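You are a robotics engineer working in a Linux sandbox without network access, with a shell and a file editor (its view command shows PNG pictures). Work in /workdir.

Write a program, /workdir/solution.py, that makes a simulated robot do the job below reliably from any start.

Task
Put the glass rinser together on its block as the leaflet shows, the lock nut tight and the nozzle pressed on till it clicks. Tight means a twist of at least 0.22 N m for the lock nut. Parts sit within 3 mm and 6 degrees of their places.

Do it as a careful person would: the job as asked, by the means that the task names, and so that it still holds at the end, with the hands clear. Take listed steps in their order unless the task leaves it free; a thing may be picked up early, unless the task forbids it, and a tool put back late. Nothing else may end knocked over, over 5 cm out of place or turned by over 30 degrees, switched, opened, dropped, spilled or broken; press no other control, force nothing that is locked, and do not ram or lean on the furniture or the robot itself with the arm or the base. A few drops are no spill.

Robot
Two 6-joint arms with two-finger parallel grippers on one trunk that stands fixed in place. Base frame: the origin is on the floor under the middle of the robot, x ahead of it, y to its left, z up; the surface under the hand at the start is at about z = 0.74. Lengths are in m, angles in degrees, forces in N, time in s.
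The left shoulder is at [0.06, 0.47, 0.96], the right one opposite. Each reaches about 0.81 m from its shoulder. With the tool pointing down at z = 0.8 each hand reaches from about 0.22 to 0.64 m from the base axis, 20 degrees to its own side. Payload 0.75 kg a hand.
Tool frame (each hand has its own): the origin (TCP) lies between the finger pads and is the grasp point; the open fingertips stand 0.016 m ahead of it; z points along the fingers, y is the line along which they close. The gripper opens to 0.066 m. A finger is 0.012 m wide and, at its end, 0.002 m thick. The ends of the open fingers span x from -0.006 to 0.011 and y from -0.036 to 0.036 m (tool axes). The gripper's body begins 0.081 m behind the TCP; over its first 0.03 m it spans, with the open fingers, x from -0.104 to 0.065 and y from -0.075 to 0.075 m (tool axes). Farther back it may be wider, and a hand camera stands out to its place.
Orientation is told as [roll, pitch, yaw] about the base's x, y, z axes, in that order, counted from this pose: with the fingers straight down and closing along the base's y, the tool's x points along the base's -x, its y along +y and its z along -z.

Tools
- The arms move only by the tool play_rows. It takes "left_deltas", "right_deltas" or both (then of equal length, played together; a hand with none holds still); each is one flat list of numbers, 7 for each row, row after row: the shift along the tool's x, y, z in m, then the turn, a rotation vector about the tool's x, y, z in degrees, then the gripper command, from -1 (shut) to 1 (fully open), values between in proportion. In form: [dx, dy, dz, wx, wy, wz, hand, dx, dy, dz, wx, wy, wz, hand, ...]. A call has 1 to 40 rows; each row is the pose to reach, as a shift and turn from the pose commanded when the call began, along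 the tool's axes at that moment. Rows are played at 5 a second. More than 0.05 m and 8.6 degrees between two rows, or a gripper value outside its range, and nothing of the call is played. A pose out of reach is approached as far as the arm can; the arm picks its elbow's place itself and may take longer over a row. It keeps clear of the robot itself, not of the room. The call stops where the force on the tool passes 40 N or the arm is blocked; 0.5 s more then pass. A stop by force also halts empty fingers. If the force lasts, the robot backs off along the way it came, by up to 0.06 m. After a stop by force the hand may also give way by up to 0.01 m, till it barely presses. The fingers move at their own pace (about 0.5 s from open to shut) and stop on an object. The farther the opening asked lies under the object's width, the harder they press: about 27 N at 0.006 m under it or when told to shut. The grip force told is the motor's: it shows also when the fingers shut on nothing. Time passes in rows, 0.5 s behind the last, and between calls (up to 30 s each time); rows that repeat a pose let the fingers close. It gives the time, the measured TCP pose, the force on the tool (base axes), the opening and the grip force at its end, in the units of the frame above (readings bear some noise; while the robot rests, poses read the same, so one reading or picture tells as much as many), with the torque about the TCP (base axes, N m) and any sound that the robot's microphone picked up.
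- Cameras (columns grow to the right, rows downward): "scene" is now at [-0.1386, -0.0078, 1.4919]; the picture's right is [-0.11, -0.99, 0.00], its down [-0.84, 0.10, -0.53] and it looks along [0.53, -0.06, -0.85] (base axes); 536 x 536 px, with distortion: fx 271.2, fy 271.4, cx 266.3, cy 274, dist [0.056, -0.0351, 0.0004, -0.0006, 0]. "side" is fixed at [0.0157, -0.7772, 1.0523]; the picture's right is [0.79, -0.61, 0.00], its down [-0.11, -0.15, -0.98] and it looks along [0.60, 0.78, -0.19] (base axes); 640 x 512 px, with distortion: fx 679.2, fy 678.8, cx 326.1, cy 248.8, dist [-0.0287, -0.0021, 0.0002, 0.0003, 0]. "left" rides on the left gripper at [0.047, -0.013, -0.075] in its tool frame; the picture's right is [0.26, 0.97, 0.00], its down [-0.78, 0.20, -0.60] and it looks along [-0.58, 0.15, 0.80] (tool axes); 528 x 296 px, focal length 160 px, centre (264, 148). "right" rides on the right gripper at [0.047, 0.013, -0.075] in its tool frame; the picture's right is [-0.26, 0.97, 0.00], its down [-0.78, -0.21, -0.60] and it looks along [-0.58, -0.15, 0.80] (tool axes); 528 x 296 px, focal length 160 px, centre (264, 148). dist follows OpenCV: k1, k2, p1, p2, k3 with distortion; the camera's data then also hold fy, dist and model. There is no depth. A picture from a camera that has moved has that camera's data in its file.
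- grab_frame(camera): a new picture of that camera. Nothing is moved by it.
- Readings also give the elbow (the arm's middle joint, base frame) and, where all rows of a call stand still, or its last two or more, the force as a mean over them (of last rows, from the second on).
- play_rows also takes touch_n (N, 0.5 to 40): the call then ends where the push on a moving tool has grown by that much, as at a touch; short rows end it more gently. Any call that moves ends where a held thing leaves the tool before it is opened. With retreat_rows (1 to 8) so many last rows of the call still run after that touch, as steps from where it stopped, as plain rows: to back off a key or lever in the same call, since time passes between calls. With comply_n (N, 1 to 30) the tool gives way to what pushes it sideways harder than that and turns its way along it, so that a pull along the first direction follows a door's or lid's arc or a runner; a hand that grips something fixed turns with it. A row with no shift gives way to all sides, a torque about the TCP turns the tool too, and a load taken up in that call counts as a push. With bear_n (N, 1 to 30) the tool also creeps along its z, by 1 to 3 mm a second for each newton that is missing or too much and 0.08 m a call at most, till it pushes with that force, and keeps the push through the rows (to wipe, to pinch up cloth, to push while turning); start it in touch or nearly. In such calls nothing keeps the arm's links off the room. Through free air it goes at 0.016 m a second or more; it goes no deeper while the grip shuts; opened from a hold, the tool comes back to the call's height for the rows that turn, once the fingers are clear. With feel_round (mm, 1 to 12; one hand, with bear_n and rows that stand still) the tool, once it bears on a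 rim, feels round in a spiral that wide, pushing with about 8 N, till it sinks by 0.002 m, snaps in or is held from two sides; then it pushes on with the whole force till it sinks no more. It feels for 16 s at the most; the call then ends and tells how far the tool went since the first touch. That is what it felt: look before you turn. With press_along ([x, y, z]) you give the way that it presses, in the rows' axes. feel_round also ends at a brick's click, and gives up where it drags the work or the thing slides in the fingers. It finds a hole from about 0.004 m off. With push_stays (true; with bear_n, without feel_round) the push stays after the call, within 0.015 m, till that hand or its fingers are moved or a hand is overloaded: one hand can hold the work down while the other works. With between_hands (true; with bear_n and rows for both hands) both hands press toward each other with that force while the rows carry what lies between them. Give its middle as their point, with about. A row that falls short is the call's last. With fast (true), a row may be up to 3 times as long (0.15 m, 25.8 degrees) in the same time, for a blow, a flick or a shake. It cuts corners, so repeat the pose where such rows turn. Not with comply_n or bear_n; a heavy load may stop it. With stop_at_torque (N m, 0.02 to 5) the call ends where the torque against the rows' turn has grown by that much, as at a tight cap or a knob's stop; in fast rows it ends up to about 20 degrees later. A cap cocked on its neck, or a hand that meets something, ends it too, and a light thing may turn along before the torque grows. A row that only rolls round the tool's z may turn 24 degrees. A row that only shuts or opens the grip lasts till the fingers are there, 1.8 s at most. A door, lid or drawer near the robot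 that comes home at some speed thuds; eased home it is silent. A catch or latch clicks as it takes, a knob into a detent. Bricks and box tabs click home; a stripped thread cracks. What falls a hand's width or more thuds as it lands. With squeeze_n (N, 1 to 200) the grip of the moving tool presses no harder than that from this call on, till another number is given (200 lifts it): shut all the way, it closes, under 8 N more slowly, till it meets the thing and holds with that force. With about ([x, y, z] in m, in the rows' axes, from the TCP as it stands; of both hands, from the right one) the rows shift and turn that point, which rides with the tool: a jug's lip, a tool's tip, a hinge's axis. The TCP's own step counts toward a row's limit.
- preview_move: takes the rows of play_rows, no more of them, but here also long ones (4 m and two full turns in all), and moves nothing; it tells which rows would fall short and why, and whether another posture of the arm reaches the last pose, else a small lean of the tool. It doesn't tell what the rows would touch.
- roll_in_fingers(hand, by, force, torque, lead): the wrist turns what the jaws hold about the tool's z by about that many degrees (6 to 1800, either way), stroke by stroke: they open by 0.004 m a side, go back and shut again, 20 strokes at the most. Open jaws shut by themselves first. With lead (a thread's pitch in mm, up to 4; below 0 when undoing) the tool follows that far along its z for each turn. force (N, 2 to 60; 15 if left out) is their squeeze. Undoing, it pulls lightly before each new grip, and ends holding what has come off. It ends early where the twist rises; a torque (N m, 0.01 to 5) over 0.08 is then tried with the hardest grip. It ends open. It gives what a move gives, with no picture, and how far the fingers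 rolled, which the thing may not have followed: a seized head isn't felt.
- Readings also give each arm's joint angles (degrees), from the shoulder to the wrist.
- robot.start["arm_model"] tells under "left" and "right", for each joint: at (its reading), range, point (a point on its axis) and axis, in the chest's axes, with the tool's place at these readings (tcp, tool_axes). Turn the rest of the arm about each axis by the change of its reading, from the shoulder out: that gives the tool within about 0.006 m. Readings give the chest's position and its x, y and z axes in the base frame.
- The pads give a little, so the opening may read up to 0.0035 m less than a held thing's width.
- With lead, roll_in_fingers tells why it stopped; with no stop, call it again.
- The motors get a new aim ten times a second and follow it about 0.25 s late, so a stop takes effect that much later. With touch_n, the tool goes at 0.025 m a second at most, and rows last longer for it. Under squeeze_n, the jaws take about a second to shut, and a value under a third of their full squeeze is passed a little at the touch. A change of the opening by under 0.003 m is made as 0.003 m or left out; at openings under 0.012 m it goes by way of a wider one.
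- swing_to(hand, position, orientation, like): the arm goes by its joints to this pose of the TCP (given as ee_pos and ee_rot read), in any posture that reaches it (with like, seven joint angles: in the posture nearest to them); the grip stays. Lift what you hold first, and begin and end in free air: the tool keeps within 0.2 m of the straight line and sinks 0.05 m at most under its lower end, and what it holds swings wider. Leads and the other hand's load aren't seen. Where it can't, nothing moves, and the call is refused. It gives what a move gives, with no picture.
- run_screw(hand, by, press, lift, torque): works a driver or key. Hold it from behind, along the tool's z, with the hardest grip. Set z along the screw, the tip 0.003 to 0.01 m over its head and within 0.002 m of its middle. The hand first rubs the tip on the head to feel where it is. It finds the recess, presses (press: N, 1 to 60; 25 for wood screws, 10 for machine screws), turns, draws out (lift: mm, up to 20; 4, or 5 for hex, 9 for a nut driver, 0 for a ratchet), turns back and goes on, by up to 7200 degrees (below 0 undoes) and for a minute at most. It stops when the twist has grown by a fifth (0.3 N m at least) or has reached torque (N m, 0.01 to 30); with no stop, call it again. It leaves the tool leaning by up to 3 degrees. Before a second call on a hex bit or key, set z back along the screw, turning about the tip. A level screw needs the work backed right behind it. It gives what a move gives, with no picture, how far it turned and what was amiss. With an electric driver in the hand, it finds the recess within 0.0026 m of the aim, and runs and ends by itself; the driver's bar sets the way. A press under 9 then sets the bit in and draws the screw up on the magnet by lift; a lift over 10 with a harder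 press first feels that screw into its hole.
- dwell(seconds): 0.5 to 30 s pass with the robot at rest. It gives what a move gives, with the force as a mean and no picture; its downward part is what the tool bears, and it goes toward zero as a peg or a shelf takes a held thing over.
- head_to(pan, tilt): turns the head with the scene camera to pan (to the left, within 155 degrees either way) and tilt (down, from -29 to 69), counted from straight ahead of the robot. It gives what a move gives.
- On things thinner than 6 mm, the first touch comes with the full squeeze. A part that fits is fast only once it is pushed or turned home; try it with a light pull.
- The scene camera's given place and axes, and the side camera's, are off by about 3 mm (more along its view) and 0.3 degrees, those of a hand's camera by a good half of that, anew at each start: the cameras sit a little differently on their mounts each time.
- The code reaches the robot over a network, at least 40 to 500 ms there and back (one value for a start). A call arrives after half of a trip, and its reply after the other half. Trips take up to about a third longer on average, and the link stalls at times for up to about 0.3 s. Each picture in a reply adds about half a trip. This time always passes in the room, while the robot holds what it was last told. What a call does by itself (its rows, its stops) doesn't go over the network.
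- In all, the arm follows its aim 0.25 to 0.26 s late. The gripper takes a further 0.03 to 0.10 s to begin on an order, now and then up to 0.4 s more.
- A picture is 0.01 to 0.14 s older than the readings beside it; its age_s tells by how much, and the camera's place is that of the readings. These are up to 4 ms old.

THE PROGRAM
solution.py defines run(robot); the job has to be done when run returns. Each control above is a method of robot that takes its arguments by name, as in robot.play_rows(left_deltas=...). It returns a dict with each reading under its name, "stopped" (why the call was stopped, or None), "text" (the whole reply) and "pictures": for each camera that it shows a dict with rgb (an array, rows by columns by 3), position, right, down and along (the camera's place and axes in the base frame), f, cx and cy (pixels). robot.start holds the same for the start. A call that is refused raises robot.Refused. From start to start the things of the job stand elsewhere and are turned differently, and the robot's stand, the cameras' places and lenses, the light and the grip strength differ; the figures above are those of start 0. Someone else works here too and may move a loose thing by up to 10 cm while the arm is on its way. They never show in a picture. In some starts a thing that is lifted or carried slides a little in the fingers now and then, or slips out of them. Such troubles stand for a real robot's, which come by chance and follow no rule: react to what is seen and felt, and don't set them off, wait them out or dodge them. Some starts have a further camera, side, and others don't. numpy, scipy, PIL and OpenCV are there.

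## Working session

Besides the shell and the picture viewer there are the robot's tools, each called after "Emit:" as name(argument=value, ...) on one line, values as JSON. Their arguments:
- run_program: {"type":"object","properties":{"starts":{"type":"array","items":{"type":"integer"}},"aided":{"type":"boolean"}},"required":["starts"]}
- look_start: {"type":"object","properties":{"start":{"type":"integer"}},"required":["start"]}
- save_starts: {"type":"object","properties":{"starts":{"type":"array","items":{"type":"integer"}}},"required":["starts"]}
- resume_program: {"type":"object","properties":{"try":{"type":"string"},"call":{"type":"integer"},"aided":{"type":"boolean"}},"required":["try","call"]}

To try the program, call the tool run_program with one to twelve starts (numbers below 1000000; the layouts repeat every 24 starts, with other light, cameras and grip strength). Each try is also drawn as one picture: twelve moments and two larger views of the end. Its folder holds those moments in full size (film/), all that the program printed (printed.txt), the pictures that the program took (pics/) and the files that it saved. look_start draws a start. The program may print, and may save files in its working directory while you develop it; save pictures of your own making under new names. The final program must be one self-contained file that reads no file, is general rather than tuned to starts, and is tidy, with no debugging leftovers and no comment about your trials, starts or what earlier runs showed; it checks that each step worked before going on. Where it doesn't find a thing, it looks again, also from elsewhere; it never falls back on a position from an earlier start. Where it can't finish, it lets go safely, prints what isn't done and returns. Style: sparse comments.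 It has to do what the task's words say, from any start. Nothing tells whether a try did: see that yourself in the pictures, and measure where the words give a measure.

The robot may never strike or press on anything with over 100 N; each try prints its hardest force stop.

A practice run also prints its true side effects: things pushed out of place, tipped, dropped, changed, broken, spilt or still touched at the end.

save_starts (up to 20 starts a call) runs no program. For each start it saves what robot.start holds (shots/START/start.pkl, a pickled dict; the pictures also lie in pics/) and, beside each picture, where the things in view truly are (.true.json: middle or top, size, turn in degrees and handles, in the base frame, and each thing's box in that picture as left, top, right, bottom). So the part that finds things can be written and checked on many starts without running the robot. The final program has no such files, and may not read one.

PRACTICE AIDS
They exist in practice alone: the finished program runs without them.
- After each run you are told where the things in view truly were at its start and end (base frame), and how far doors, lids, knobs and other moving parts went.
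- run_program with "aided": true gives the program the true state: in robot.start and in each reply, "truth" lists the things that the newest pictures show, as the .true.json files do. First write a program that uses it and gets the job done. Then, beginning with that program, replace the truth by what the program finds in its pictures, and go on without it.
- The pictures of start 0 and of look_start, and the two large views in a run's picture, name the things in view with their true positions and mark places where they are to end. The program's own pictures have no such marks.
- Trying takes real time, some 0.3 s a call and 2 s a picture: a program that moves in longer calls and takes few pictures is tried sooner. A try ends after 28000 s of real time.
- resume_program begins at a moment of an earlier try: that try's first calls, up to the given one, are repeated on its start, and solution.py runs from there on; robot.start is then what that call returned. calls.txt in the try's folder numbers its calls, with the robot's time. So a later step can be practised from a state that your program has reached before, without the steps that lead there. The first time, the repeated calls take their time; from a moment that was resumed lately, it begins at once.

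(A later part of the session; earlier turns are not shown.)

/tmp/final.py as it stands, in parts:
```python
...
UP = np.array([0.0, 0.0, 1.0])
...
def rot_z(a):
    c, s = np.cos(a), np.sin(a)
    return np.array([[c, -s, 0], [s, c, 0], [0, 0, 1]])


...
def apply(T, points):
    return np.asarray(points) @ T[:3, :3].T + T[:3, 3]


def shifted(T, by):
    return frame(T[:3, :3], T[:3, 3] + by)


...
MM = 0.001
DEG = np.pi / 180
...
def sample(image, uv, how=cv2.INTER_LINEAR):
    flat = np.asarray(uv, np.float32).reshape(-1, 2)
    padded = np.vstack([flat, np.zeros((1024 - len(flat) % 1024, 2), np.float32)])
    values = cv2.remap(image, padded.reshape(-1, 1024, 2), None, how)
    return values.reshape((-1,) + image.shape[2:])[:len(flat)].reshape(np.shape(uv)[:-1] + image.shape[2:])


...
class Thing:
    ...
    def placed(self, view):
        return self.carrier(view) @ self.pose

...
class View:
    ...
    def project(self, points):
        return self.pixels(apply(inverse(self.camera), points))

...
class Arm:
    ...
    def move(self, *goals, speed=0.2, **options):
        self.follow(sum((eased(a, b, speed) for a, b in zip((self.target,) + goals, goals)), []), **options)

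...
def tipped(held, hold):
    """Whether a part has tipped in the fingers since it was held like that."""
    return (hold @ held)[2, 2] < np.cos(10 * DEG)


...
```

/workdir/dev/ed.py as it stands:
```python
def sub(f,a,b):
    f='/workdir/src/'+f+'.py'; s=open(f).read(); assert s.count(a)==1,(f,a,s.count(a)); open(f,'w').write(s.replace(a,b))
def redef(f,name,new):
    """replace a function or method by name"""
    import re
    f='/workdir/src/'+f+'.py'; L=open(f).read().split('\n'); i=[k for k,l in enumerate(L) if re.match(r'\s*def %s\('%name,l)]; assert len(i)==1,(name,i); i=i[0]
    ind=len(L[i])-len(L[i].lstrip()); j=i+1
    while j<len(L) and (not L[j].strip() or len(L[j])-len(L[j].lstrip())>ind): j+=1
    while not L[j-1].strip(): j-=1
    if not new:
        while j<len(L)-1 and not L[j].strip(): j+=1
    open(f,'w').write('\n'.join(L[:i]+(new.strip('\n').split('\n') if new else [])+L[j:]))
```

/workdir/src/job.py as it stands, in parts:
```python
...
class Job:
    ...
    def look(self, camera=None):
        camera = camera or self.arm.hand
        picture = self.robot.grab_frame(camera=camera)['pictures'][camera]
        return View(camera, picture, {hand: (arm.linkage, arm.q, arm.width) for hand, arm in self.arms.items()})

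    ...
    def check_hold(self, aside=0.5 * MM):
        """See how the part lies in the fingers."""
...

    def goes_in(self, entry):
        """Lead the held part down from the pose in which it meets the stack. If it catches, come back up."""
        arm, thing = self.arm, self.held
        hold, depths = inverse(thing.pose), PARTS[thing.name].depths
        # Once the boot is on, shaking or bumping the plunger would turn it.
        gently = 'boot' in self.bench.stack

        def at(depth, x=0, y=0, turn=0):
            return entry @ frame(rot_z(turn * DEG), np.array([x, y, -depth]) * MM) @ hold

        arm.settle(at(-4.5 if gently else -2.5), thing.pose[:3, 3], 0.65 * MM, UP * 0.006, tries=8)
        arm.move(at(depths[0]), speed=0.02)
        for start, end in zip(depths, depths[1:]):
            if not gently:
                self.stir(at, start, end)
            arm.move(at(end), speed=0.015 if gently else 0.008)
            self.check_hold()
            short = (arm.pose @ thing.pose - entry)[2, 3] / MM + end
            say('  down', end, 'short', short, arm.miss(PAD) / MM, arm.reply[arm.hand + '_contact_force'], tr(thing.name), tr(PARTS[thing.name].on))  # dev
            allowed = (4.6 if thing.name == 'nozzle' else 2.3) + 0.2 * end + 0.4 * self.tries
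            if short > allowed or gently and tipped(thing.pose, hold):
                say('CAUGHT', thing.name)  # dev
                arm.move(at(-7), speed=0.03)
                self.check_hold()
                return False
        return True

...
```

```bash
cd /workdir/src; sed -n 700,720p job.py; cat exp24.py exp26.py; cat devtail.py; cat ../dev/mk.py; cat grasp.py | head -60
```

```text
            job.keep(todo[0][0])  # dev
            job.attempt(*todo[0][1:])
            todo.pop(0)
        print(f'The rinser is together: the lock nut took {job.nut_twist:.2f} N m and the nozzle clicked.')
    except Exception as reason:
        say(traceback.format_exc())  # dev
        print(f'Stopped: {reason}. Not done: ' + ', '.join(step[0] for step in todo))
    try:
        job.attempt(job.leave)
    except Stuck as reason:
        print(f'The hand is not parked: {reason}')

def _trial(self, entry):
    for x, y, t in [(0,0,0),(1,0,0),(-1,0,3),(0,1,-3),(0,-1,0),(0.7,0.7,5),(-0.7,-0.7,-5),(0,0,0)]:
        ok = self.goes_in(shifted(entry @ frame(rot_z(t * DEG)), [x * MM, y * MM, 0]))
        say('TRIAL', (x, y, t), ok)
        if ok:
            self.arm.move(shifted(self.arm.target, UP * (PARTS[self.held.name].depths[-1] + 6) * MM), speed=0.02); self.check_hold()
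    raise SystemExit
Job.trial = _trial

def _state(s):
    s.look(); T = TRUTH; ax = np.array(T['nut']['centre'])
    d = ((np.array(T['boot']['centre']) - ax) * 1e3).round().astype(int).tolist()
    return '%d %d %d %d %d %d' % (*d, T['boot']['tilt'], wrap(T['boot']['yaw'] - T['nut']['yaw'] + 18, 36), T['plunger']['tilt'])
def _trial(self, entry):
    if self.held.name != 'boot': return
    arm, thing = self.arm, self.held
    axis = self.bench['nut'].pose[:3, 3]; way = (entry[:3, 3] - axis) * [1, 1, 0]; hold0 = thing.pose
    say('WAY', way / MM, (entry[:3, 3] - self.axis) / MM, (self.bench['plunger'].pose[:2, 2]) / DEG)
    VAR = [(None, None), (80, 3), (78.5, None), (None, 3), (80, None), (78.5, 3)]
    k0 = int(axis[0] * 1e6) % 6
    for rep in range(18):
        low, r = VAR[(rep + k0 + rep // 6) % 6]
        if not any(self.goes_in(shifted(entry, [x * MM, y * MM, 0])) for x, y in NUDGES): break
        if r:
            at = (arm.pose @ thing.pose)[:3, 3]
            arm.move(shifted(arm.target, (axis + unit(way) * r * MM - at) * [1, 1, 0]), speed=0.01)
        n = 0
        for n in range(3 if low else 0):
            high = (arm.pose @ thing.pose)[2, 3] - TABLE - low * MM
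            if high < 0.5 * MM: break
            arm.move(shifted(arm.target, -UP * min(high, 4 * MM)), speed=0.008)
        est = ((arm.pose @ thing.pose)[:3, 3] - np.r_[axis[:2], TABLE]) / MM; miss = arm.miss(PAD) / MM
        a = _state(self); w = arm.width + 0.01
        arm.grip(w); arm.move(shifted(arm.target, UP * 0.02), speed=0.06)
        b = _state(self); arm.command('dwell', seconds=8); c = _state(self)
        say('TRIAL', low, r, n, '|', a, '|', b, '|', c, '|', est, miss)
        T = frame(entry[:3, :3], np.r_[(axis + 0.6 * way)[:2], TABLE + 79 * MM]) @ inverse(hold0)
        arm.settle(T, TIP, MM, UP * 0.008, tries=3)
        arm.grip(0, squeeze_n=6)
        thing.put(hold0); self.hold = hold0
        arm.move(shifted(T, UP * 0.024), speed=0.03)
        self.check_hold(1.5 * MM); self.hold = thing.pose
    raise SystemExit
Job.trial = _trial

# dev tail
def off(t, view=None):
    P = t.placed(view) if view else t.pose; T = TRUTH.get(t.name)
    if not T: return ''
    m = apply(P, UP * t.shape.height / 2 + [.0045 * (t.name == 'star'), 0, 0]); s = 'at %s err %s tilt %.0f/%s' % (np.round(np.array(T['centre']) * 1e3).astype(int), ((m - T['centre']) * 1e3).round(1), np.degrees(np.arccos(np.clip(P[2, 2], -1, 1))), T['tilt'])
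    return s + (' yawerr %.0f' % wrap(heading(P) / DEG - T['yaw'], 60) if t.name in HEXAGONS else '')
def report(b, n):
    say('  found' if n in b.things else '  NOT found', n, off(b[n]) if n in b.things else tr(n), *['%d,%d%s' % (e * 100, c * 100, '' if upright(t.pose) else 'L') for e, c, t in sorted(b.tried, key=lambda x: -x[0] ** 2 * x[1])[:3]])
def _keep(s, tag):
    tag = tag.replace('fit the ', '').replace(' ', '_'); s.robot.note['tag'] = tag; b = s.bench
    while tag in s.robot.states: tag += '+'
    s.robot.states[tag] = pickle.dumps(dict(call=len(s.robot.log) - 1, tag=tag, things={t.name: (t.pose, t.hand) for t in b}, whites=b.whites, stack=b.stack, hand=s.arm.hand, truth=TRUTH,
        job={k: v for k, v in s.__dict__.items() if k not in ('robot', 'bench', 'arms', 'arm', 'held', 'stack_views')},
        arms={h: dict(d={k: v for k, v in a.__dict__.items() if k not in ('robot', 'linkage')}, m=a.linkage.told_mount, v=[a.linkage.offsets.value, a.linkage.foot_error.value, a.linkage.mount_error.value]) for h, a in s.arms.items()}))
    say('STATE', tag, len(s.robot.log) - 1, 't', s.arm.reply['time_s']); s.robot.save()
    if tag == UNTIL: raise SystemExit
def _restore(s, S):
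    b = s.bench; TRUTH.update(S['truth'])
    for h, d in S['arms'].items():
        a = s.arms[h]; a.__dict__.update(d['d']); a.linkage = l = Linkage(h, d['m']); l.offsets.value, l.foot_error.value, l.mount_error.value = d['v']
    for n, (P, h) in S['things'].items():
        t = b.things[n] = Thing(n, SHAPES.get(n, LEAFLET if n == 'leaflet' else TRAY), P, h)
        if h: s.held = t
    b.whites, b.stack, s.arm = S['whites'], S['stack'], s.arms[S['hand']]; s.__dict__.update(S['job'])
def _resume(s, todo):
    global JOB
    JOB = s
    if not STATE: return todo
    _restore(s, STATE); tag = STATE['tag'].rstrip('+').replace('_held', '').replace('click', 'nozzle')
    if STATE['tag'].rstrip('+').endswith('_held'):
        pick, held = s.pick, s.held; s.held = None; s.stack_views = [None]
        def once(name): s.held = held; del s.pick
        s.pick = once; s.hand_for = lambda name, usual: (s.__dict__.pop('hand_for'), s.arm.hand)[1]
    return todo[[t[0].replace('fit the ', '').replace(' ', '_') for t in todo].index(tag):]
Job.keep, Job.resume, Job.trial = _keep, _resume, lambda *a: None
if STATE:
    def _arm(s, robot, hand): s.robot, s.hand, s.snapped = robot, hand, False
    Arm.__init__ = _arm
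UNTIL = None
_run = run
def run(robot):
    robot = Logged(robot)
    try:
        _run(robot)
    except SystemExit: pass
    except Exception: say(traceback.format_exc()); print('CRASH')
    finally: robot.save()
import sys,pickle,base64
# mk.py [@run:tag] [until=tag] [+extra]
files='kin vis shapes search arm grasp devlog job devtail'.split()+[a[1:] for a in sys.argv[1:] if a[0]=='+']
s=''.join(open(f'/workdir/src/{f}.py').read() for f in files)
for a in sys.argv[1:]:
    if a[0]=='@':
        run,tag=a[1:].split(':'); b=pickle.load(open(f'/workdir/runs/{run}/states.pkl','rb'))[tag]
        s=s.replace('STATE = None','STATE = pickle.loads(base64.b64decode(%r))'%base64.b64encode(b)); print('resume',run,'call',pickle.loads(b)['call']+len(open(f'/workdir/runs/{run}/calls.txt').readlines())-len(pickle.load(open(f'/workdir/runs/{run}/log.pkl','rb')))+1)
    if a.startswith('until='): s=s.replace('UNTIL = None','UNTIL = %r'%a[6:])
open('/workdir/solution.py','w').write(s); compile(s,'solution','exec')

# ---------------------------------------------------------------- holds
# hand: the one that looks for it first; width, pad: its width and the pads' height where it is held;
# on: the part that it goes on; entry, depths, seat: the height over the table where its foot meets that part,
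# the stages by which it is led on from there, and where it ends. In mm and N.
Part = namedtuple('Part', 'hand width pad squeeze on entry depths seat')
PARTS = {'body': Part('left', 25, 37, 25, 'block', 40, (3, 9), 26),
         'ball': Part('left', 12, 6, 8, 'body', 76, (0,), 30),
         'spring': Part('left', 12, 12, 6, 'body', 76, (5,), 42),
         'plunger': Part('left', 9, 45, 15, 'body', 76, (3, 10), 60),
         'seal': Part('left', 50, 1.5, 5, 'body', 76, (2, 8, 16), 56),
         'dish': Part('right', 4, 10, 27, 'body', 76, (2.5, 11), 60),
         'washer': Part('left', 40, 1, 10, 'body', 76, (2.5, 5), 64),
         'nut': Part('left', 38, 7, 20, 'body', 76, (3,), 75),
         'boot': Part('left', 27, 9, 6, 'plunger', 96, (5, 13), 79),
         'star': Part('right', 7, 2, 27, 'plunger', 114, (2, 6, 14), 95.5),
         'nozzle': Part('right', 17, 9, 27, 'plunger', 114, (2, 6), 104)}
TIP, PAD = np.array([1, 0, 16.6]) * MM, np.array([1, 0, 12.6]) * MM
HOUSINGS = [np.array(list(product(*spans))) * MM for spans in (((-104, 68), (-75, 75), (-150, -81)),
                                                                ((30, 68), (-38, 38), (-81, -62)))]
BULK = np.array(list(product((-58, 15), (-49, 49), (-141, -97)))) * MM
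DECK_EDGE = np.array([0.194, np.inf, 0.878])
REACH = 0.586
STATION = np.array([0.335, 0.005, TABLE])


def gripper(*openings):
    """Convex pieces that hold the hand while its fingers go between these openings; the blades come first."""
    return [np.vstack([both_fingers(piece, w)[side] for w in openings]) for piece in FINGER for side in (0, 1)] + HOUSINGS


def slant(T):
    return np.arccos(np.clip(-T[2, 2], -1, 1))


def tipped(held, hold):
    """Whether a part has tipped in the fingers since it was held like that."""
    return (hold @ held)[2, 2] < np.cos(10 * DEG)


def strain(arm, T):
    """How awkward a pose is for the arm, which has to keep the bulk of its hand off the robot's own deck."""
    q = arm.linkage.readings(T)
    gap = (apply(forward(arm.hand, q) if T[0, 3] < 0.4 else T, BULK) - DECK_EDGE).max(1).min() / MM
    q = q / DEG
    if (stretch(arm.hand, T) > REACH or gap < 3 or q[1] > 68 or q[2] > 155 or not 15 < q[4] < 115 or
            abs(q[3]) > 100 or abs(q[5]) > 125):
        return np.inf
    return 0.03 * abs(q[5]) + 0.03 * abs(q[3]) + 0.3 * max(35 - q[4], 0) + 0.6 * max(20 - gap, 0)


def facing(hand, p, distance, turn=0.0, lean=0.0, yaw=None):
    """The tool pointing at p from that far, leaning more if the arm's reach asks for it."""
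    for tilt in np.arange(lean, 70 * DEG, DEG):
        T = tool_pose(p, bearing(hand, p) if yaw is None else yaw, tilt) @ frame(rot_z(-turn), [0, 0, -distance])
        if stretch(hand, T) < REACH - 5 * MM:
            break
    return T
```

```bash
cd /workdir; ls runs | sed 's/_start.*//' | uniq -c | tail -22; for r in 050 051 052 053 054 055 057 058 061; do echo $r; grep -c "CAUGHT star" runs/${r}_*/dev.txt 2>/dev/null | grep -v ":0"; done; cat dev/hole.py; cat src/shapes.py
```

```text
      2 041
      1 042
      1 043
      1 044
     12 045
      1 046
      1 047
      1 048
      1 049
     12 050
     12 051
     12 052
      4 053
     12 054
      1 055
     12 056
      1 057
      1 058
      1 059
     12 060
     12 061
     12 062
050
051
052
runs/052_start126/dev.txt:1
053
054
runs/054_start139/dev.txt:1
055
0
057
058
061
runs/061_start173/dev.txt:1
from plg import *
rows=[]
for d in sorted(glob.glob('/workdir/runs/05[0124]_start*')+glob.glob('/workdir/runs/061_start*')):
    run=os.path.basename(d)
    try: L,B,S=bench(run,'star_held'); SH=[s for s in shots(run) if s['note']['tag']=='star_held']
    except Exception: continue
    t=B['star']; P=t.pose
    for s in SH:
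        T=s['truth'].get('press star'); Q=s['truth'].get('plunger')
        if not T or s['read'][s['cam']+'_grip_width']>.012 or T['centre'][2]>.864: continue
        v=mkview(s,L); t.put(P,[MM,MM,MM,DEG,3*DEG,2*DEG]); adjust([(v,t)],[t.motion],(3,2,1.5,1.2),[])
        def lum(r0,r1,z): return np.log(sample(v.rgb,v.project(apply(t.placed(v),[[r*np.cos(a)*MM,r*np.sin(a)*MM,z*MM] for r in (r0,r1) for a in np.arange(12)*np.pi/6]))).mean(1)+6)
        hub=np.median(lum(7,9.5,8)); top=Q['centre'][2]*1e3+27 if Q else 854
        rows.append((round(top-(T['centre'][2]*1e3-4)),run[1:3]+':'+run[9:],np.median(lum(1,2.3,5))-hub,np.median(lum(1,2.3,5))-np.log(np.median(v.rgb.mean(2)[v.clear>0])+6)))
import itertools
for k,g in itertools.groupby(sorted(rows),lambda r:min(r[0],10)):
    g=sorted(g,key=lambda r:r[2]); print(k,len(g),' '.join('%s %.2f/%.2f'%r[1:] for r in g[:5]),'| max %.2f'%g[-1][2],'| scene min %.2f max %.2f'%(min(r[3] for r in g),max(r[3] for r in g)))
from raw import rawshots
for c,f in rawshots('062_start179'):
    if c in (506,514,516):
        im=cv2.imread(f).astype(np.float32).mean(2); y,x=np.mgrid[:296,:528]; r=np.hypot(x-251.3,y-88.5); r2=np.hypot(x-251.6,y-87.5)
        print(c,np.log(np.median(im[r2<4.5])+6)-np.log(np.median(im[(r>14)&(r<18)])+6))
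montage([label(cv2.resize(cv2.imread(f)[10:140,190:320],None,fx=3,fy=3,interpolation=cv2.INTER_CUBIC),str(c)) for c,f in rawshots('062_start179') if c in (481,483,500)],3)

# ---------------------------------------------------------------- the parts


def polygon(corners, z):
    return [[(*a, z), (*b, z)] for a, b in zip(corners, np.roll(corners, -1, 0))]


def hexagon(flats):
    return [flats / np.sqrt(3) * rot_z((k + 0.5) * np.pi / 3)[:2, 0] for k in range(6)]


def tray_rim(x, y, z, corner=20):
    return ([[(s * x, corner - y, z), (s * x, y - corner, z)] for s in (-1, 1)] +
            [[(corner - x, s * y, z), (x - corner, s * y, z)] for s in (-1, 1)])


def star_pads(near, far, half, z):
    edges = [[(near, half, z), (far, half, z)], [(near, -half, z), (far, -half, z)], [(far, -half, z), (far, half, z)]]
    return np.concatenate([np.array(edges) @ rot_z(k * 0.4 * np.pi).T for k in range(5)])


class Tray(Shape):
    def curves(self, eye):
        """Each side shows its foot from outside and its lip from inside."""
        outside = [(eye - lip[0]) @ unit(lip.mean(0) * [1, 1, 0]) > 0.1 * eye[2] for lip in self.lines[:4]]
        return [], [self.lines[i + 4 * int(out)] for i, out in enumerate(outside)]


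def ring(inner, outer, height, **more):
    return Shape([(0, inner, outer), (height, inner, outer)], **more)


TRAY = Tray(lines=tray_rim(132.6, 122.6, 11.6) + tray_rim(132.7, 122.7, 0.4))
CARD = [(0, -210, 0), (0, 210, 0), (135, 210, 265), (135, -210, 265)]
LEAFLET = Shape(lines=list(zip(CARD, np.roll(CARD, 1, 0))))
CARD_FACE = np.vstack([np.linspace((0, y, 0), (135, y, 265), 25) for y in range(-210, 211, 12)]) * MM
# The cups and ribs of the left tray.
FITTINGS = np.vstack([ring(0, r, top).skin + np.array([x, y, 0]) * MM
                      for x, y, r, top in ((0, 80, 11, 16), (-80.5, 70, 10, 9), (-80, 0, 6, 8))] +
                     [Shape(lines=[[(-15, y + side, z), (15, y + side, z)] for side in (-2.5, 2.5) for z in (8, 13)]).skin
                      for y in (19, -15, -62, -90)])
DISH_FLOOR = ring(0, 55, 4).skin
SHAPES = {
    'block': Shape([(2, 0, 59.7), (39, 0, 59.7)], polygon(hexagon(30), 39.7)),
    'body': Shape([(0, 0, 13.8), (26.4, 0, 13.8), (26.4, 0, 20), (29.5, 0, 20), (29.5, 7.8, 12.4), (47.5, 7.8, 12.4),
                   (50, 7.8, 11.35)], polygon(hexagon(28), 0) + [[(*c, 0), (*c, 26.4)] for c in hexagon(28)],
                  faint=[(0, 1), (1, 1), (4, 0), (5, 0), (5, 1)]),
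    'ball': Shape([(0, 0, 2), (3, 0, 5), (9, 0, 5), (12, 0, 2)], spheres=[(6, 5.8)], faint=[(k, 1) for k in range(4)]),
    'spring': ring(4.5, 6, 18),
    'plunger': Shape([(0, 0, 6.9), (36, 0, 6.9), (36, 0, 4.5), (52.7, 0, 4.5), (54, 0, 3.5)]),
    'seal': ring(13, 24.8, 4),
    'dish': Shape([(0, 13, 63.6), (4, 13, 63.6), (4, 60.8, 63.6), (20, 60.8, 63.6)], faint=[(1, 1), (2, 1)]),
    'washer': ring(12.85, 19.8, 3),
    'nut': ring(12.66, 18.65, 12),
    'boot': ring(7.2, 13.4, 16),
    'star': ring(4.8, 11.8, 8, lines=star_pads(16, 47.5, 3, 7), faint=[(0, 0), (0, 1)]),
    # The smaller sphere is the bright disc in which the nozzle's dome mirrors the room.
    'nozzle': Shape([(0, 0, 8.4), (14.5, 0, 8.4), (23, 0, 2)], spheres=[(14.5, 8.4), (20.3, 5.9)], faint=[(1, 1), (2, 1)])}
```

```bash
cd /workdir; cat src/arm.py; cat src/devlog.py
```

```text
# ---------------------------------------------------------------- arms
SAG = np.array([0, 2.55, 2.1, 3, 3, 0]) * DEG
FRICTION = np.array([0.3, 0.25, 0.25, 0.05, 0.1, 0.2]) * DEG
LOAD_FRICTION = np.array([0, 1.0, 0.8, 0, 0, 0]) * DEG
STIFFNESS = np.array([90, 265, 227, 40, 37, 20])
OPEN = 0.066


class Mishap(Exception):
    """A step went wrong, and may be tried again."""


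def between(start, goal, shares):
    turn, shift = rotvec(goal[:3, :3] @ start[:3, :3].T), goal[:3, 3] - start[:3, 3]
    return [frame(rot(turn * s) @ start[:3, :3], start[:3, 3] + shift * s) for s in shares]


def steps(start, goal, length, angle):
    step = inverse(start) @ goal
    return int(np.ceil(max(np.linalg.norm(step[:3, 3]) / length, np.linalg.norm(rotvec(step[:3, :3])) / angle, 1e-6)))


def eased(start, goal, speed):
    t = np.linspace(0, 1, max(steps(start, goal, speed * 0.2 / 1.5, 7 * DEG / 1.5), 2) + 1)[1:]
    return between(start, goal, 3 * t ** 2 - 2 * t ** 3)


class Arm:
    """Brings a soft arm to true poses, by aiming ahead of its sag and friction."""

    def __init__(self, robot, hand):
        self.robot, self.hand, self.reply = robot, hand, robot.start
        picture = robot.start['pictures'][hand]
        self.linkage = Linkage(hand, inverse(read_pose(robot.start, hand)) @ camera_pose(picture))
        self.aim, self.goal, self.opening, self.snapped = self.q, self.q, OPEN, False
        self.trim, self.way, self.borne = np.zeros(3), np.zeros(6), np.zeros(6)

    @property
    def q(self):
        return joints(self.hand, read_pose(self.reply, self.hand))

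    @property
    def pose(self):
        return self.linkage.tool(self.q)

    @property
    def target(self):
        return self.linkage.tool(self.goal)

    @property
    def width(self):
        return self.reply[self.hand + '_grip_width']

    @property
    def twist(self):
        return self.reply[self.hand + '_moment'][2]

    def lead(self, q, push=(0, 0, 0)):
        """How far the aim has to lie ahead of the joints, for them to go on turning and to push with that force."""
        tool, points, axes = chain(self.hand, q)
        lever = np.cross(axes, points[3] + 0.1 * tool[:3, 2] - points)[:, 2]
        return (SAG * lever + self.way * (FRICTION + LOAD_FRICTION * abs(lever)) - self.borne +
                np.cross(axes, tool[:3, 3] - points) @ push / STIFFNESS)

    def command(self, control, **arguments):
        self.reply = getattr(self.robot, control)(**arguments)
        self.snapped |= any(line.startswith('heard') and ('snap' in line or 'click' in line)
                            for line in self.reply['text'].splitlines())
        if self.reply['stopped']:
            self.aim, self.goal, self.way = self.q, self.q, np.zeros(6)
            self.borne = self.borne + self.lead(self.q)
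            if 'stop_at_torque' not in arguments:
                raise Mishap(self.reply['stopped'])

    def play(self, aims, turn=8.3 * DEG, **options):
        start = last = forward(self.hand, self.aim)
        poses = []
        for T in [forward(self.hand, aim) for aim in aims]:
            poses += between(last, T, np.linspace(0, 1, steps(last, T, 0.048, turn) + 1)[1:])
            last = T
        for first in range(0, len(poses), 40):
            rows = []
            for T in poses[first:first + 40]:
                step = inverse(start) @ T
                rows += [*step[:3, 3], *np.degrees(rotvec(step[:3, :3])), 2 * self.opening / OPEN - 1]
            self.command('play_rows', **{self.hand + '_deltas': [float(v) for v in rows]}, **options)
            start = T
        self.aim = aims[-1]

    def follow(self, poses, pushes=(0, 0, 0), rest=1, **options):
        last, aims = self.goal, []
        for T, push in zip(poses, np.broadcast_to(pushes, (len(poses), 3))):
            self.goal = self.linkage.readings(T)
            turning = abs(self.goal - last) > 0.02 * DEG
            self.way, last = np.where(turning, np.sign(self.goal - last), self.way), np.where(turning, self.goal, last)
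            q = self.linkage.readings(shifted(T, rot_z(self.goal[0]) @ self.trim))
            aims.append(q + self.lead(q, push))
        self.robot.note.update(goal=self.goal, way=self.way, aim=aims[-1], hand=self.hand, trim=self.trim)  # dev
        self.play(aims + aims[-1:] * rest, **options)

    def move(self, *goals, speed=0.2, **options):
        self.follow(sum((eased(a, b, speed) for a, b in zip((self.target,) + goals, goals)), []), **options)

    def miss(self, point):
        return apply(self.pose, point) - apply(self.target, point)

    def settle(self, goal, point, within, hop, tries=10):
        """Come down on the goal again and again, till this point of the tool lands close enough to its place."""
        aside = rot_z(self.goal[0])[:, 1] * 0.3 * MM
        for k in range(tries):
            self.move(shifted(goal, hop + aside), goal, speed=0.03)
            miss = self.miss(point)
            self.trim = np.clip(self.trim - 0.5 * np.clip(miss @ rot_z(self.goal[0]), -3 * MM, 3 * MM), -6 * MM, 6 * MM)
            say('    settle', miss @ rot_z(self.goal[0]) / MM, 'trim', self.trim / MM)  # dev
            if np.linalg.norm(miss * [1, 1, 0.3]) < within * (1 + 1.5 * (k / tries) ** 2):
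                break

    def press(self, *forces):
        """Bear down with one force after the other, from the height that the tool has reached."""
        here = shifted(self.target, UP * self.miss(np.zeros(3)))
        self.goal = self.linkage.readings(shifted(here, UP * 5 * MM))
        self.follow([here] * len(forces), -np.outer(forces, UP))

    def relax(self):
        """Stop aiming ahead of the friction, so that the arm does not creep on while the fingers work."""
        self.way = np.zeros(6)
        self.follow([self.target])

    def swing(self, goal):
        self.goal, self.way = self.linkage.readings(goal), np.zeros(6)
        self.borne, self.trim = np.zeros(6), np.zeros(3)
        self.aim = self.goal + self.lead(self.goal)
        T = forward(self.hand, self.aim)
        angles = Rotation.from_matrix(T[:3, :3] @ DOWN_POSE).as_euler('xyz', degrees=True)
        self.command('swing_to', hand=self.hand, position=T[:3, 3].tolist(), orientation=angles.tolist())

    def roll(self, by, rate, **options):
        rows = [[0, 0, 0, 0, 0, float(a / DEG), 2 * self.opening / OPEN - 1]
                for a in np.linspace(0, by, max(int(np.ceil(abs(by) / (0.2 * rate))), 1) + 1)[1:]]
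        self.aim, self.goal = self.aim + np.eye(6)[5] * by, self.goal + np.eye(6)[5] * by
        self.command('play_rows', **{self.hand + '_deltas': sum(rows, [])}, **options)

    def grip(self, opening, **options):
        self.opening = opening
        self.play([self.aim] * 2, **options)

import resource, pickle, time, base64, traceback
STATE = None
LINES = []
def say(*a):
    LINES.append(' '.join(np.array2string(np.asarray(x, float), precision=1, suppress_small=True, max_line_width=200) if isinstance(x, np.ndarray) else '%.4g' % x if isinstance(x, float) else str(x) for x in a))
def fmt(T): return '%s tilt %s' % ((T[:3, 3] * 1e3).round(1), np.degrees(np.arcsin(np.clip(T[:2, 2], -1, 1))).round(1))
NAMES={'holding block':'block','valve body':'body','valve ball':'ball','valve spring':'spring','plunger':'plunger','rubber seal':'seal','drip dish':'dish','fibre washer':'washer','lock nut':'nut','rubber boot':'boot','press star':'star','spray nozzle':'nozzle'}
TRUTH = {}
def tpose(n):
    t=TRUTH[n]; return frame(rot_z(np.radians(t['yaw']+90*(n[:4]=='tray'))),[*t['centre'][:2],t['foot_top_z'][0]])
def tr(n):
    t=TRUTH.get(n); return '<%s %s %s t%s y%s>'%(n,[round(v*1e3) for v in t['centre']],[round(v*1e3) for v in t['foot_top_z']],t['tilt'],t['yaw']) if t else ''
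class Logged:
    def __init__(s, robot):
        s.r = robot; s.start = robot.start; s.Refused = robot.Refused; s.log = [('start', {}, s.strip(robot.start), {})]; s.note = {}; s.t0 = time.time(); s.states = {}
    def strip(s, r):
        for t in r.get('truth',[]):
            n='tray'+'LR'[t['centre'][1]<0] if t['name']=='parts tray' else NAMES.get(t['name'])
            if n: TRUTH[n]=t
        d = {k: v for k, v in r.items() if k not in ('pictures',)}
        d['pictures'] = {c: {k: v for k, v in p.items() if k != 'rgb'} for c, p in r.get('pictures', {}).items()}
        return d
    def __getattr__(s, n):
        f = getattr(s.r, n)
        def g(**k):
            r = f(**k); s.note['wall'] = time.time() - s.t0; s.log.append((n, k, s.strip(r), dict(s.note)))
            for l in r.get('text', '').split('\n'):
                if not l.startswith(('left_', 'right_', 'left j', 'right j', 'chest', 'head', 'time', 'taken', 'stops so')) and l: say('   !', len(s.log) - 1, l)
            return r
        return g
    def save(s):
        pickle.dump(s.log, open('log.pkl', 'wb')); pickle.dump(s.states, open('states.pkl', 'wb')); open('dev.txt', 'w').write('\n'.join(LINES) + '\nMB %d wall %d sim %s\n' % (resource.getrusage(0).ru_maxrss / 1024, time.time() - s.t0, [e[2]['time_s'] for e in s.log if 'time_s' in e[2]][-1]))
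```

```bash
cd /workdir; for d in 052_start126 054_start139 061_start173 050_start106 061_start170; do echo == $d; sed -n '/STATE star_held/,/STATE nozzle/p' runs/$d/dev.txt | grep -v settle | cut -c1-190 | head -16; done; ls runs/062_start179; 
```

```text
== 052_start126
STATE star_held 555 t 1169
  in hand [ 0.  -0.2  0.4 -1.3  0.5 -0.4] 0.6445 at [345  12 866] err [6.6 3.  1.4] tilt 1/2
  in hand [ 0.1  0.1 -0.6 -2.5  0.3 -0.5] 0.6772 at [347  14 869] err [5.8 2.7 1.3] tilt 1/1
  in hand [-0.3 -0.3  0.9 -0.5  1.9  0.2] 0.6044 at [346  12 851] err [6.5 2.7 0.9] tilt 3/3
  down 6 short 0.2783 [0.6 0.1 1.1] [1.7, 2.8, 1.3] <star [346, 12, 851] [845, 858] t3 y-135.0> <plunger [346, 13, 827] [799, 854] t5 y5.0>
  in hand [ 0.5  0.3 -1.  -1.9  1.7 -0.5] 0.6282 at [346  13 847] err [5.6 2.5 1.9] tilt 2/2
  down 14 short 5.321 [0.6 0.5 4.4] [-0.6, 1.0, 1.5] <star [346, 13, 847] [840, 853] t2 y-135.0> <plunger [346, 13, 827] [799, 855] t6 y5.0>
CAUGHT star
  in hand [ 0.6  0.2 -0.7 -0.4  2.9  0.1] 0.6096 at [347  13 867] err [5. 3. 2.] tilt 3/2
  in hand [ 0.2  0.2 -0.7 -2.   0.3 -1. ] 0.6604 at [346  13 850] err [5.7 2.6 1.5] tilt 3/1
  down 6 short -0.4702 [-0.1 -0.7  0.6] [-0.2, 0.4, 2.1] <star [346, 13, 850] [844, 855] t1 y-134.0> <plunger [346, 13, 827] [799, 855] t6 y5.0>
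  in hand [ 0.2  0.3 -0.9 -2.   0.2 -1.1] 0.6562 at [346  13 842] err [5.7 2.7 2.1] tilt 3/1
  down 14 short 0.1365 [-0.1 -0.6  1.1] [-1.0, -1.9, 1.6] <star [346, 13, 842] [837, 847] t1 y-134.0> <plunger [347, 14, 827] [799, 855] t7 y5.0>
  SEATED? star 0.6318 0.6434 tint 0.0 high 4.643 at [344  11 840] err [4.6 1.7 3.6] tilt 5/3
  widest 0.6618 [-0.5 -0.   0. ]
  stack plunger 0.3675 at [345  13 827] err [-1.8 -2.1  0. ] tilt 5/3
== 054_start139
STATE star_held 502 t 1083
  in hand [ 0.2 -0.1 -0.5 -0.2  0.2 -0.3] 0.6142 at [342   7 868] err [5.  3.  1.9] tilt 0/3
  in hand [ 0.1 -0.1 -0.3 -1.  -0.8 -0.6] 0.5668 at [341   6 864] err [4.7 3.  1.1] tilt 1/3
  in hand [ 0.  -0.2 -0.4 -1.2 -0.8 -0.4] 0.5558 at [343   7 855] err [5.2 2.8 0.6] tilt 0/4
  down 6 short 3.676 [0.8 0.7 3.7] [1.3, 1.4, 1.0] <star [343, 7, 855] [847, 863] t4 y-146.0> <plunger [347, 8, 827] [799, 854] t3 y-177.0>
CAUGHT star
  in hand [ 0.1 -0.1 -0.5 -1.4 -0.7 -0.4] 0.5609 at [344   8 870] err [4.7 2.8 1.1] tilt 0/4
  in hand [-0.3 -0.5  2.4 -0.7  3.2  0.7] 0.6549 at [343   8 852] err [ 5.5  3.  -0.2] tilt 4/4
  down 6 short 0.1914 [0.5 0.1 1.5] [2.0, 2.6, 1.3] <star [343, 8, 852] [844, 860] t4 y-145.0> <plunger [347, 8, 827] [799, 854] t5 y178.0>
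  in hand [ 0.5 -0.2 -0.5  1.5  2.1  0.2] 0.5553 at [343   7 843] err [4.7 3.9 2.5] tilt 4/4
  down 14 short 1.829 [ 0.7 -0.2  0.7] [-0.1, -0.1, 2.1] <star [343, 7, 843] [835, 851] t4 y-145.0> <plunger [347, 8, 827] [799, 854] t5 y176.0>
  SEATED? star 0.6085 0.6085 tint 0.0 high 1.69 at [343   7 839] err [5.1 3.2 2.5] tilt 5/4
  widest 0.5575 [ 0.2 -0.2  0. ]
  stack plunger 0.4725 at [347   8 827] err [-1.4  2.2  0. ] tilt 5/4
  stack dish 0.5575 at [347   6 810] err [-2.   2.3  0. ] tilt 0/0
  stack washer 0.5737 at [348   7 805] err [-2.9  1.9  0.5] tilt 0/0
== 061_start173
STATE star_held 503 t 1075
  in hand [-0.3  0.1  0.5  0.6  0.8 -0. ] 0.7556 at [347  11 870] err [-6.7  4.8 -0.1] tilt 1/2
  in hand [-0.3  0.   0.5  0.7  0.9  0. ] 0.7619 at [348  11 866] err [-7.1  5.1 -0.3] tilt 1/1
  in hand [ 1.1  0.3 -1.5  1.2  2.3  0. ] 0.7045 at [348  11 854] err [-6.5  3.8  2.3] tilt 2/1
  down 6 short 4.425 [0.4 1.1 1.9] [-0.2, 0.1, 1.6] <star [348, 11, 854] [849, 858] t1 y-34.0> <plunger [345, 11, 827] [799, 854] t4 y-56.0>
CAUGHT star
  in hand [-0.3  0.   0.5  0.6  0.9  0.1] 0.7725 at [350  12 870] err [-7.1  5.5  0.2] tilt 1/1
  in hand [-0.4  0.   0.6  0.7  0.8  0. ] 0.7133 at [348  11 852] err [-7.   5.5  0.1] tilt 0/1
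  down 6 short 0.1097 [ 0.1 -0.5  0.1] [1.6, 2.5, 0.4] <star [348, 11, 852] [848, 857] t1 y-34.0> <plunger [345, 11, 827] [799, 854] t4 y-57.0>
  in hand [ 0.6  0.4 -0.6 -0.   1.4 -0.3] 0.6347 at [348  11 845] err [-6.7  4.   1.1] tilt 1/1
  down 14 short 2.153 [ 0.2 -1.   0.7] [0.7, 1.4, 0.7] <star [348, 11, 845] [840, 849] t1 y-34.0> <plunger [345, 11, 827] [799, 854] t4 y-58.0>
  SEATED? star 0.7145 0.7145 tint 0.0 high 0.703 at [348  11 840] err [-6.8  3.9  0.1] tilt 3/3
  widest 0.6798 [0.4 0.1 0. ]
  stack plunger 0.568 at [345  11 827] err [-3.1 -1.3  0. ] tilt 5/4
  stack dish 0.6761 at [344  10 810] err [-1.5 -1.3  0. ] tilt 0/0
  stack washer 0.5695 at [345  10 805] err [-2.  -2.   0.5] tilt 0/0
== 050_start106
STATE star_held 499 t 1034
  in hand [-0.1  0.   0.4 -0.7  0.6  0.3] 0.5946 at [345   8 868] err [0.2 6.1 0. ] tilt 1/2
  in hand [-0.5  0.3 -0.5  0.1 -1.7 -0.1] 0.6339 at [347   9 866] err [-0.2  5.7 -0.3] tilt 2/2
MISHAP the star catches on the plunger
  stack plunger 0.4488 at [345  11 827] err [-0.3 -1.   0. ] tilt 3/4
  stack dish 0.5687 at [344  11 810] err [-2.1 -1.7  0. ] tilt 0/0
  stack washer 0.4951 at [343  10 805] err [-2.2 -1.   0.5] tilt 0/0
  stack nut 0.4207 at [344  10 813] err [-4.7 -2.6  0. ] tilt 0/0
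  stack boot 0.527 at [345  11 827] err [-2.6 -1.6 -0. ] tilt 0/2
STATE star_held+ 509 t 1047
  in hand [0.  0.1 0.1 0.4 1.  0.4] 0.6699 at [350   8 868] err [-5.2  5.1 -0.1] tilt 3/3
  in hand [ 0.4  0.3 -0.7 -0.3  1.7  0.4] 0.5783 at [351   9 868] err [-5.6  4.9  1. ] tilt 1/0
  in hand [ 0.6  0.2 -0.6  1.4  1.8  0.6] 0.6307 at [351  12 852] err [-5.3  4.7  1.5] tilt 2/2
  down 8 short 3.582 [0.1 2.4 3.7] [1.5, 1.4, 4.3] <star [351, 12, 852] [847, 857] t2 y-44.0> <plunger [345, 10, 821] [793, 848] t4 y179.0>
  in hand [-0.   0.4 -1.1  0.2 -1.4 -0.3] 0.649 at [351  11 846] err [-5.9  5.5  0.5] tilt 3/1
  down 14 short 2.355 [-0.5  1.6  3.2] [-0.9, -2.5, 3.2] <star [351, 11, 846] [840, 851] t1 y-44.0> <plunger [344, 10, 815] [787, 842] t1 y-179.0>
== 061_start170
STATE star_held 551 t 1189
  in hand [ 0.1 -0.1  0.1  0.2  0.7  0. ] 0.7652 at [345  10 873] err [ 2.9  5.  -0.8] tilt 1/1
  in hand [ 0.1 -0.1  0.2  0.1  0.7 -0. ] 0.7616 at [346   9 869] err [ 2.4  5.3 -0.2] tilt 0/0
  in hand [ 0.1 -0.1  0.2  0.2  0.7 -0.1] 0.7061 at [344   7 852] err [ 3.1  5.6 -0.8] tilt 0/0
  down 6 short -0.7959 [-0.3 -0.9 -0.9] [-1.9, -3.9, 1.3] <star [344, 7, 852] [847, 856] t0 y-84.0> <plunger [344, 12, 827] [800, 854] t2 y-73.0>
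  in hand [ 0.1 -0.1  0.2  0.2  0.7 -0.1] 0.7079 at [345   8 846] err [ 2.9  5.5 -0.5] tilt 0/0
  down 14 short 1.56 [ 0.4 -0.   1.7] [1.0, 1.6, 1.7] <star [345, 8, 846] [842, 850] t0 y-84.0> <plunger [344, 12, 827] [800, 854] t1 y-74.0>
  SEATED? star 0.6861 0.6861 tint 0.0 high 0.9559 at [345   8 840] err [2.3 4.3 0.5] tilt 2/2
  widest 0.7745 [-0.2  0.1  0. ]
  stack plunger 0.5301 at [344  12 827] err [-0.8 -2.1  0. ] tilt 3/1
  stack dish 0.7745 at [343  12 810] err [ 0.8 -2.2  0. ] tilt 0/0
  stack washer 0.4657 at [344  12 805] err [ 1.9 -2.5  0.5] tilt 0/0
  stack nut 0.4917 at [343  12 813] err [-0.5 -3.   0. ] tilt 0/0
  stack boot 0.4287 at [344  12 827] err [ 1.  -1.3 -0. ] tilt 0/5
  stack star 0.6721 at [345   8 840] err [ 2.6  4.4 -0.4] tilt 2/2
STATE nozzle 571 t 1216
calls.txt
film
film.png
pics
printed.txt
solution.py
```

```bash
cd /workdir; cat runs/05[1-9]_*/dev.txt runs/06*/dev.txt 2>/dev/null | grep "down 6 short" | grep "<star" | awk '{print $4}' | sort -g | awk '{printf "%.1f ", $1}'; echo; cat runs/05[1-9]_*/dev.txt runs/06*/dev.txt 2>/dev/null | grep "down 14 short" | grep "<star" | awk '{print $4}' | sort -g | awk '{printf "%.1f ", $1}'; echo; cat runs/05[1-9]_*/dev.txt runs/06*/dev.txt 2>/dev/null | grep "down 6 short" | grep "<nozzle" | awk '{print $4}' | sort -g | awk '{printf "%.1f ", $1}'; echo; cat dev/plg.py | head -30; grep -n "def sample" -A8 src/vis.py
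```

```text
-6.4 -2.2 -2.1 -2.0 -1.5 -1.5 -1.5 -1.2 -1.1 -0.8 -0.8 -0.7 -0.7 -0.5 -0.5 -0.5 -0.2 -0.1 -0.1 0.0 0.1 0.1 0.1 0.2 0.2 0.3 0.4 0.4 0.4 0.6 0.7 0.8 0.9 0.9 0.9 1.1 1.2 1.3 1.4 1.4 1.4 1.4 1.5 1.6 1.8 1.8 1.9 2.3 2.4 2.4 3.7 4.4 
-3.2 -2.6 -1.7 -1.6 -1.1 -1.0 -0.9 -0.9 -0.7 -0.6 -0.5 -0.4 -0.3 -0.3 -0.2 -0.1 -0.0 0.1 0.1 0.3 0.3 0.5 0.6 0.6 0.6 0.8 0.9 0.9 1.0 1.0 1.0 1.1 1.1 1.1 1.2 1.2 1.3 1.5 1.5 1.6 1.7 1.8 1.8 1.9 1.9 2.0 2.2 2.2 2.9 5.3 
1.8 1.9 2.0 2.2 2.3 2.4 2.4 2.5 2.7 2.7 2.8 2.8 2.9 3.0 3.0 3.1 3.2 3.2 3.3 3.4 3.5 3.5 3.6 3.6 3.6 3.6 3.6 3.7 3.7 3.7 3.7 3.8 3.8 3.9 3.9 3.9 3.9 4.0 4.0 4.0 4.1 4.1 4.1 4.2 4.2 4.2 4.2 4.2 4.3 4.3 4.3 4.3 4.4 4.5 4.5 4.7 4.7 4.8 4.9 4.9 5.0 5.1 5.1 5.2 5.3 5.3 5.4 5.5 5.8 6.5 7.2 7.2 7.3 7.5 7.7 7.9 
from core import *
def bench(run,tag):
    S=pickle.loads(pickle.load(open(f'/workdir/runs/{run}/states.pkl','rb'))[tag]); L,T=state(run,tag); B=Bench(); B.things=T; B.whites=S['whites']; B.stack=S['stack']; return L,B,S
if __name__=='__main__':
    run='060_start159'; L,B,S=bench(run,'plunger'); SH=shots(run); B.things.pop('plunger',0)
    V=[mkview(s,L) for s in SH if s['call'] in (22,26,70,97,123,162,176,180)]
    P=frame(p=[.6455,.322,.74]); ims=[]
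    for v in V:
        t=Thing('plunger',SHAPES['plunger'],P); e=B.fit(t,[v]); w=B.evidence('plunger',[v],[])
        print(v.s['call'],round(e,2),w(apply(t.pose,t.shape.cloud(.004,.003))[None]))
        if v.s['call'] in (26,123,162):
            r,g,b=np.log(v.rgb/B.whites[v.name]+12).transpose(2,0,1)
            ims+=[cv2.imread(v.s['file']),cv2.cvtColor((B.likeness(v,'white')*255).astype(np.uint8),8),cv2.cvtColor(np.clip(128+(r-b)*1000,0,255).astype(np.uint8),8)]
    montage(ims,3)
36:def sample(image, uv, how=cv2.INTER_LINEAR):
37-    flat = np.asarray(uv, np.float32).reshape(-1, 2)
38-    padded = np.vstack([flat, np.zeros((1024 - len(flat) % 1024, 2), np.float32)])
39-    values = cv2.remap(image, padded.reshape(-1, 1024, 2), None, how)
40-    return values.reshape((-1,) + image.shape[2:])[:len(flat)].reshape(np.shape(uv)[:-1] + image.shape[2:])
41-
42-
43-class Unknown:
44-    """Numbers to be fitted, with the spread that is expected of them."""
```

```bash
cd /workdir/src; cat > /tmp/e.py <<'EOF'
exec(open('../dev/ed.py').read())
sub('job','''    def goes_in(self, entry):
''','''    def threaded(self):
        """Whether the plunger's white top shows in the star's hole. If it is under the star, a push would sink it."""
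        view, brightness = self.look(), []
        for radii, z in (((1, 2.3), 5), ((7, 9.5), 8)):
            rings = np.array([rot_z(k * 30 * DEG) @ [r, 0, z] for r in radii for k in range(12)]) * MM
            brightness.append(np.median(sample(view.rgb, view.project(apply(self.held.placed(view), rings))).mean(1)) + 6)
        say('  threaded', float(np.log(brightness[0] / brightness[1])))  # dev
        return brightness[0] > (0.9 - 0.1 * self.tries) * brightness[1]

    def goes_in(self, entry):
''')
sub('job','''            if short > allowed or gently and tipped(thing.pose, hold):
''','''            if thing.name == 'star' and not self.threaded() or short > allowed or gently and tipped(thing.pose, hold):
''')
EOF
python3 /tmp/e.py
cat > exp27.py <<'EOF'

def _trial(self, entry):
    if self.held.name != 'star' or self.tries: return
    k0 = int(entry[0, 3] * 1e6) % 8
    for k, r in enumerate((3, 0, 3.5, 2.5)):
        way = rot_z((k0 + 3 * k) * np.pi / 4)[:, 0] * r * MM
        ok = self.goes_in(shifted(entry, way))
        self.look(); say('TRIAL', way / MM, ok, tr('plunger'), tr('boot'))
        if ok:
            self.arm.move(shifted(self.arm.target, UP * 21 * MM), speed=0.02); self.check_hold()
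            say('  lifted', tr('plunger'), tr('boot'))
Job.trial = _trial
EOF
python3 ../dev/mk.py +exp27; grep -n "threaded" job.py
```

```text
432:    def threaded(self):
438:        say('  threaded', float(np.log(brightness[0] / brightness[1])))  # dev
461:            if thing.name == 'star' and not self.threaded() or short > allowed or gently and tipped(thing.pose, hold):
```

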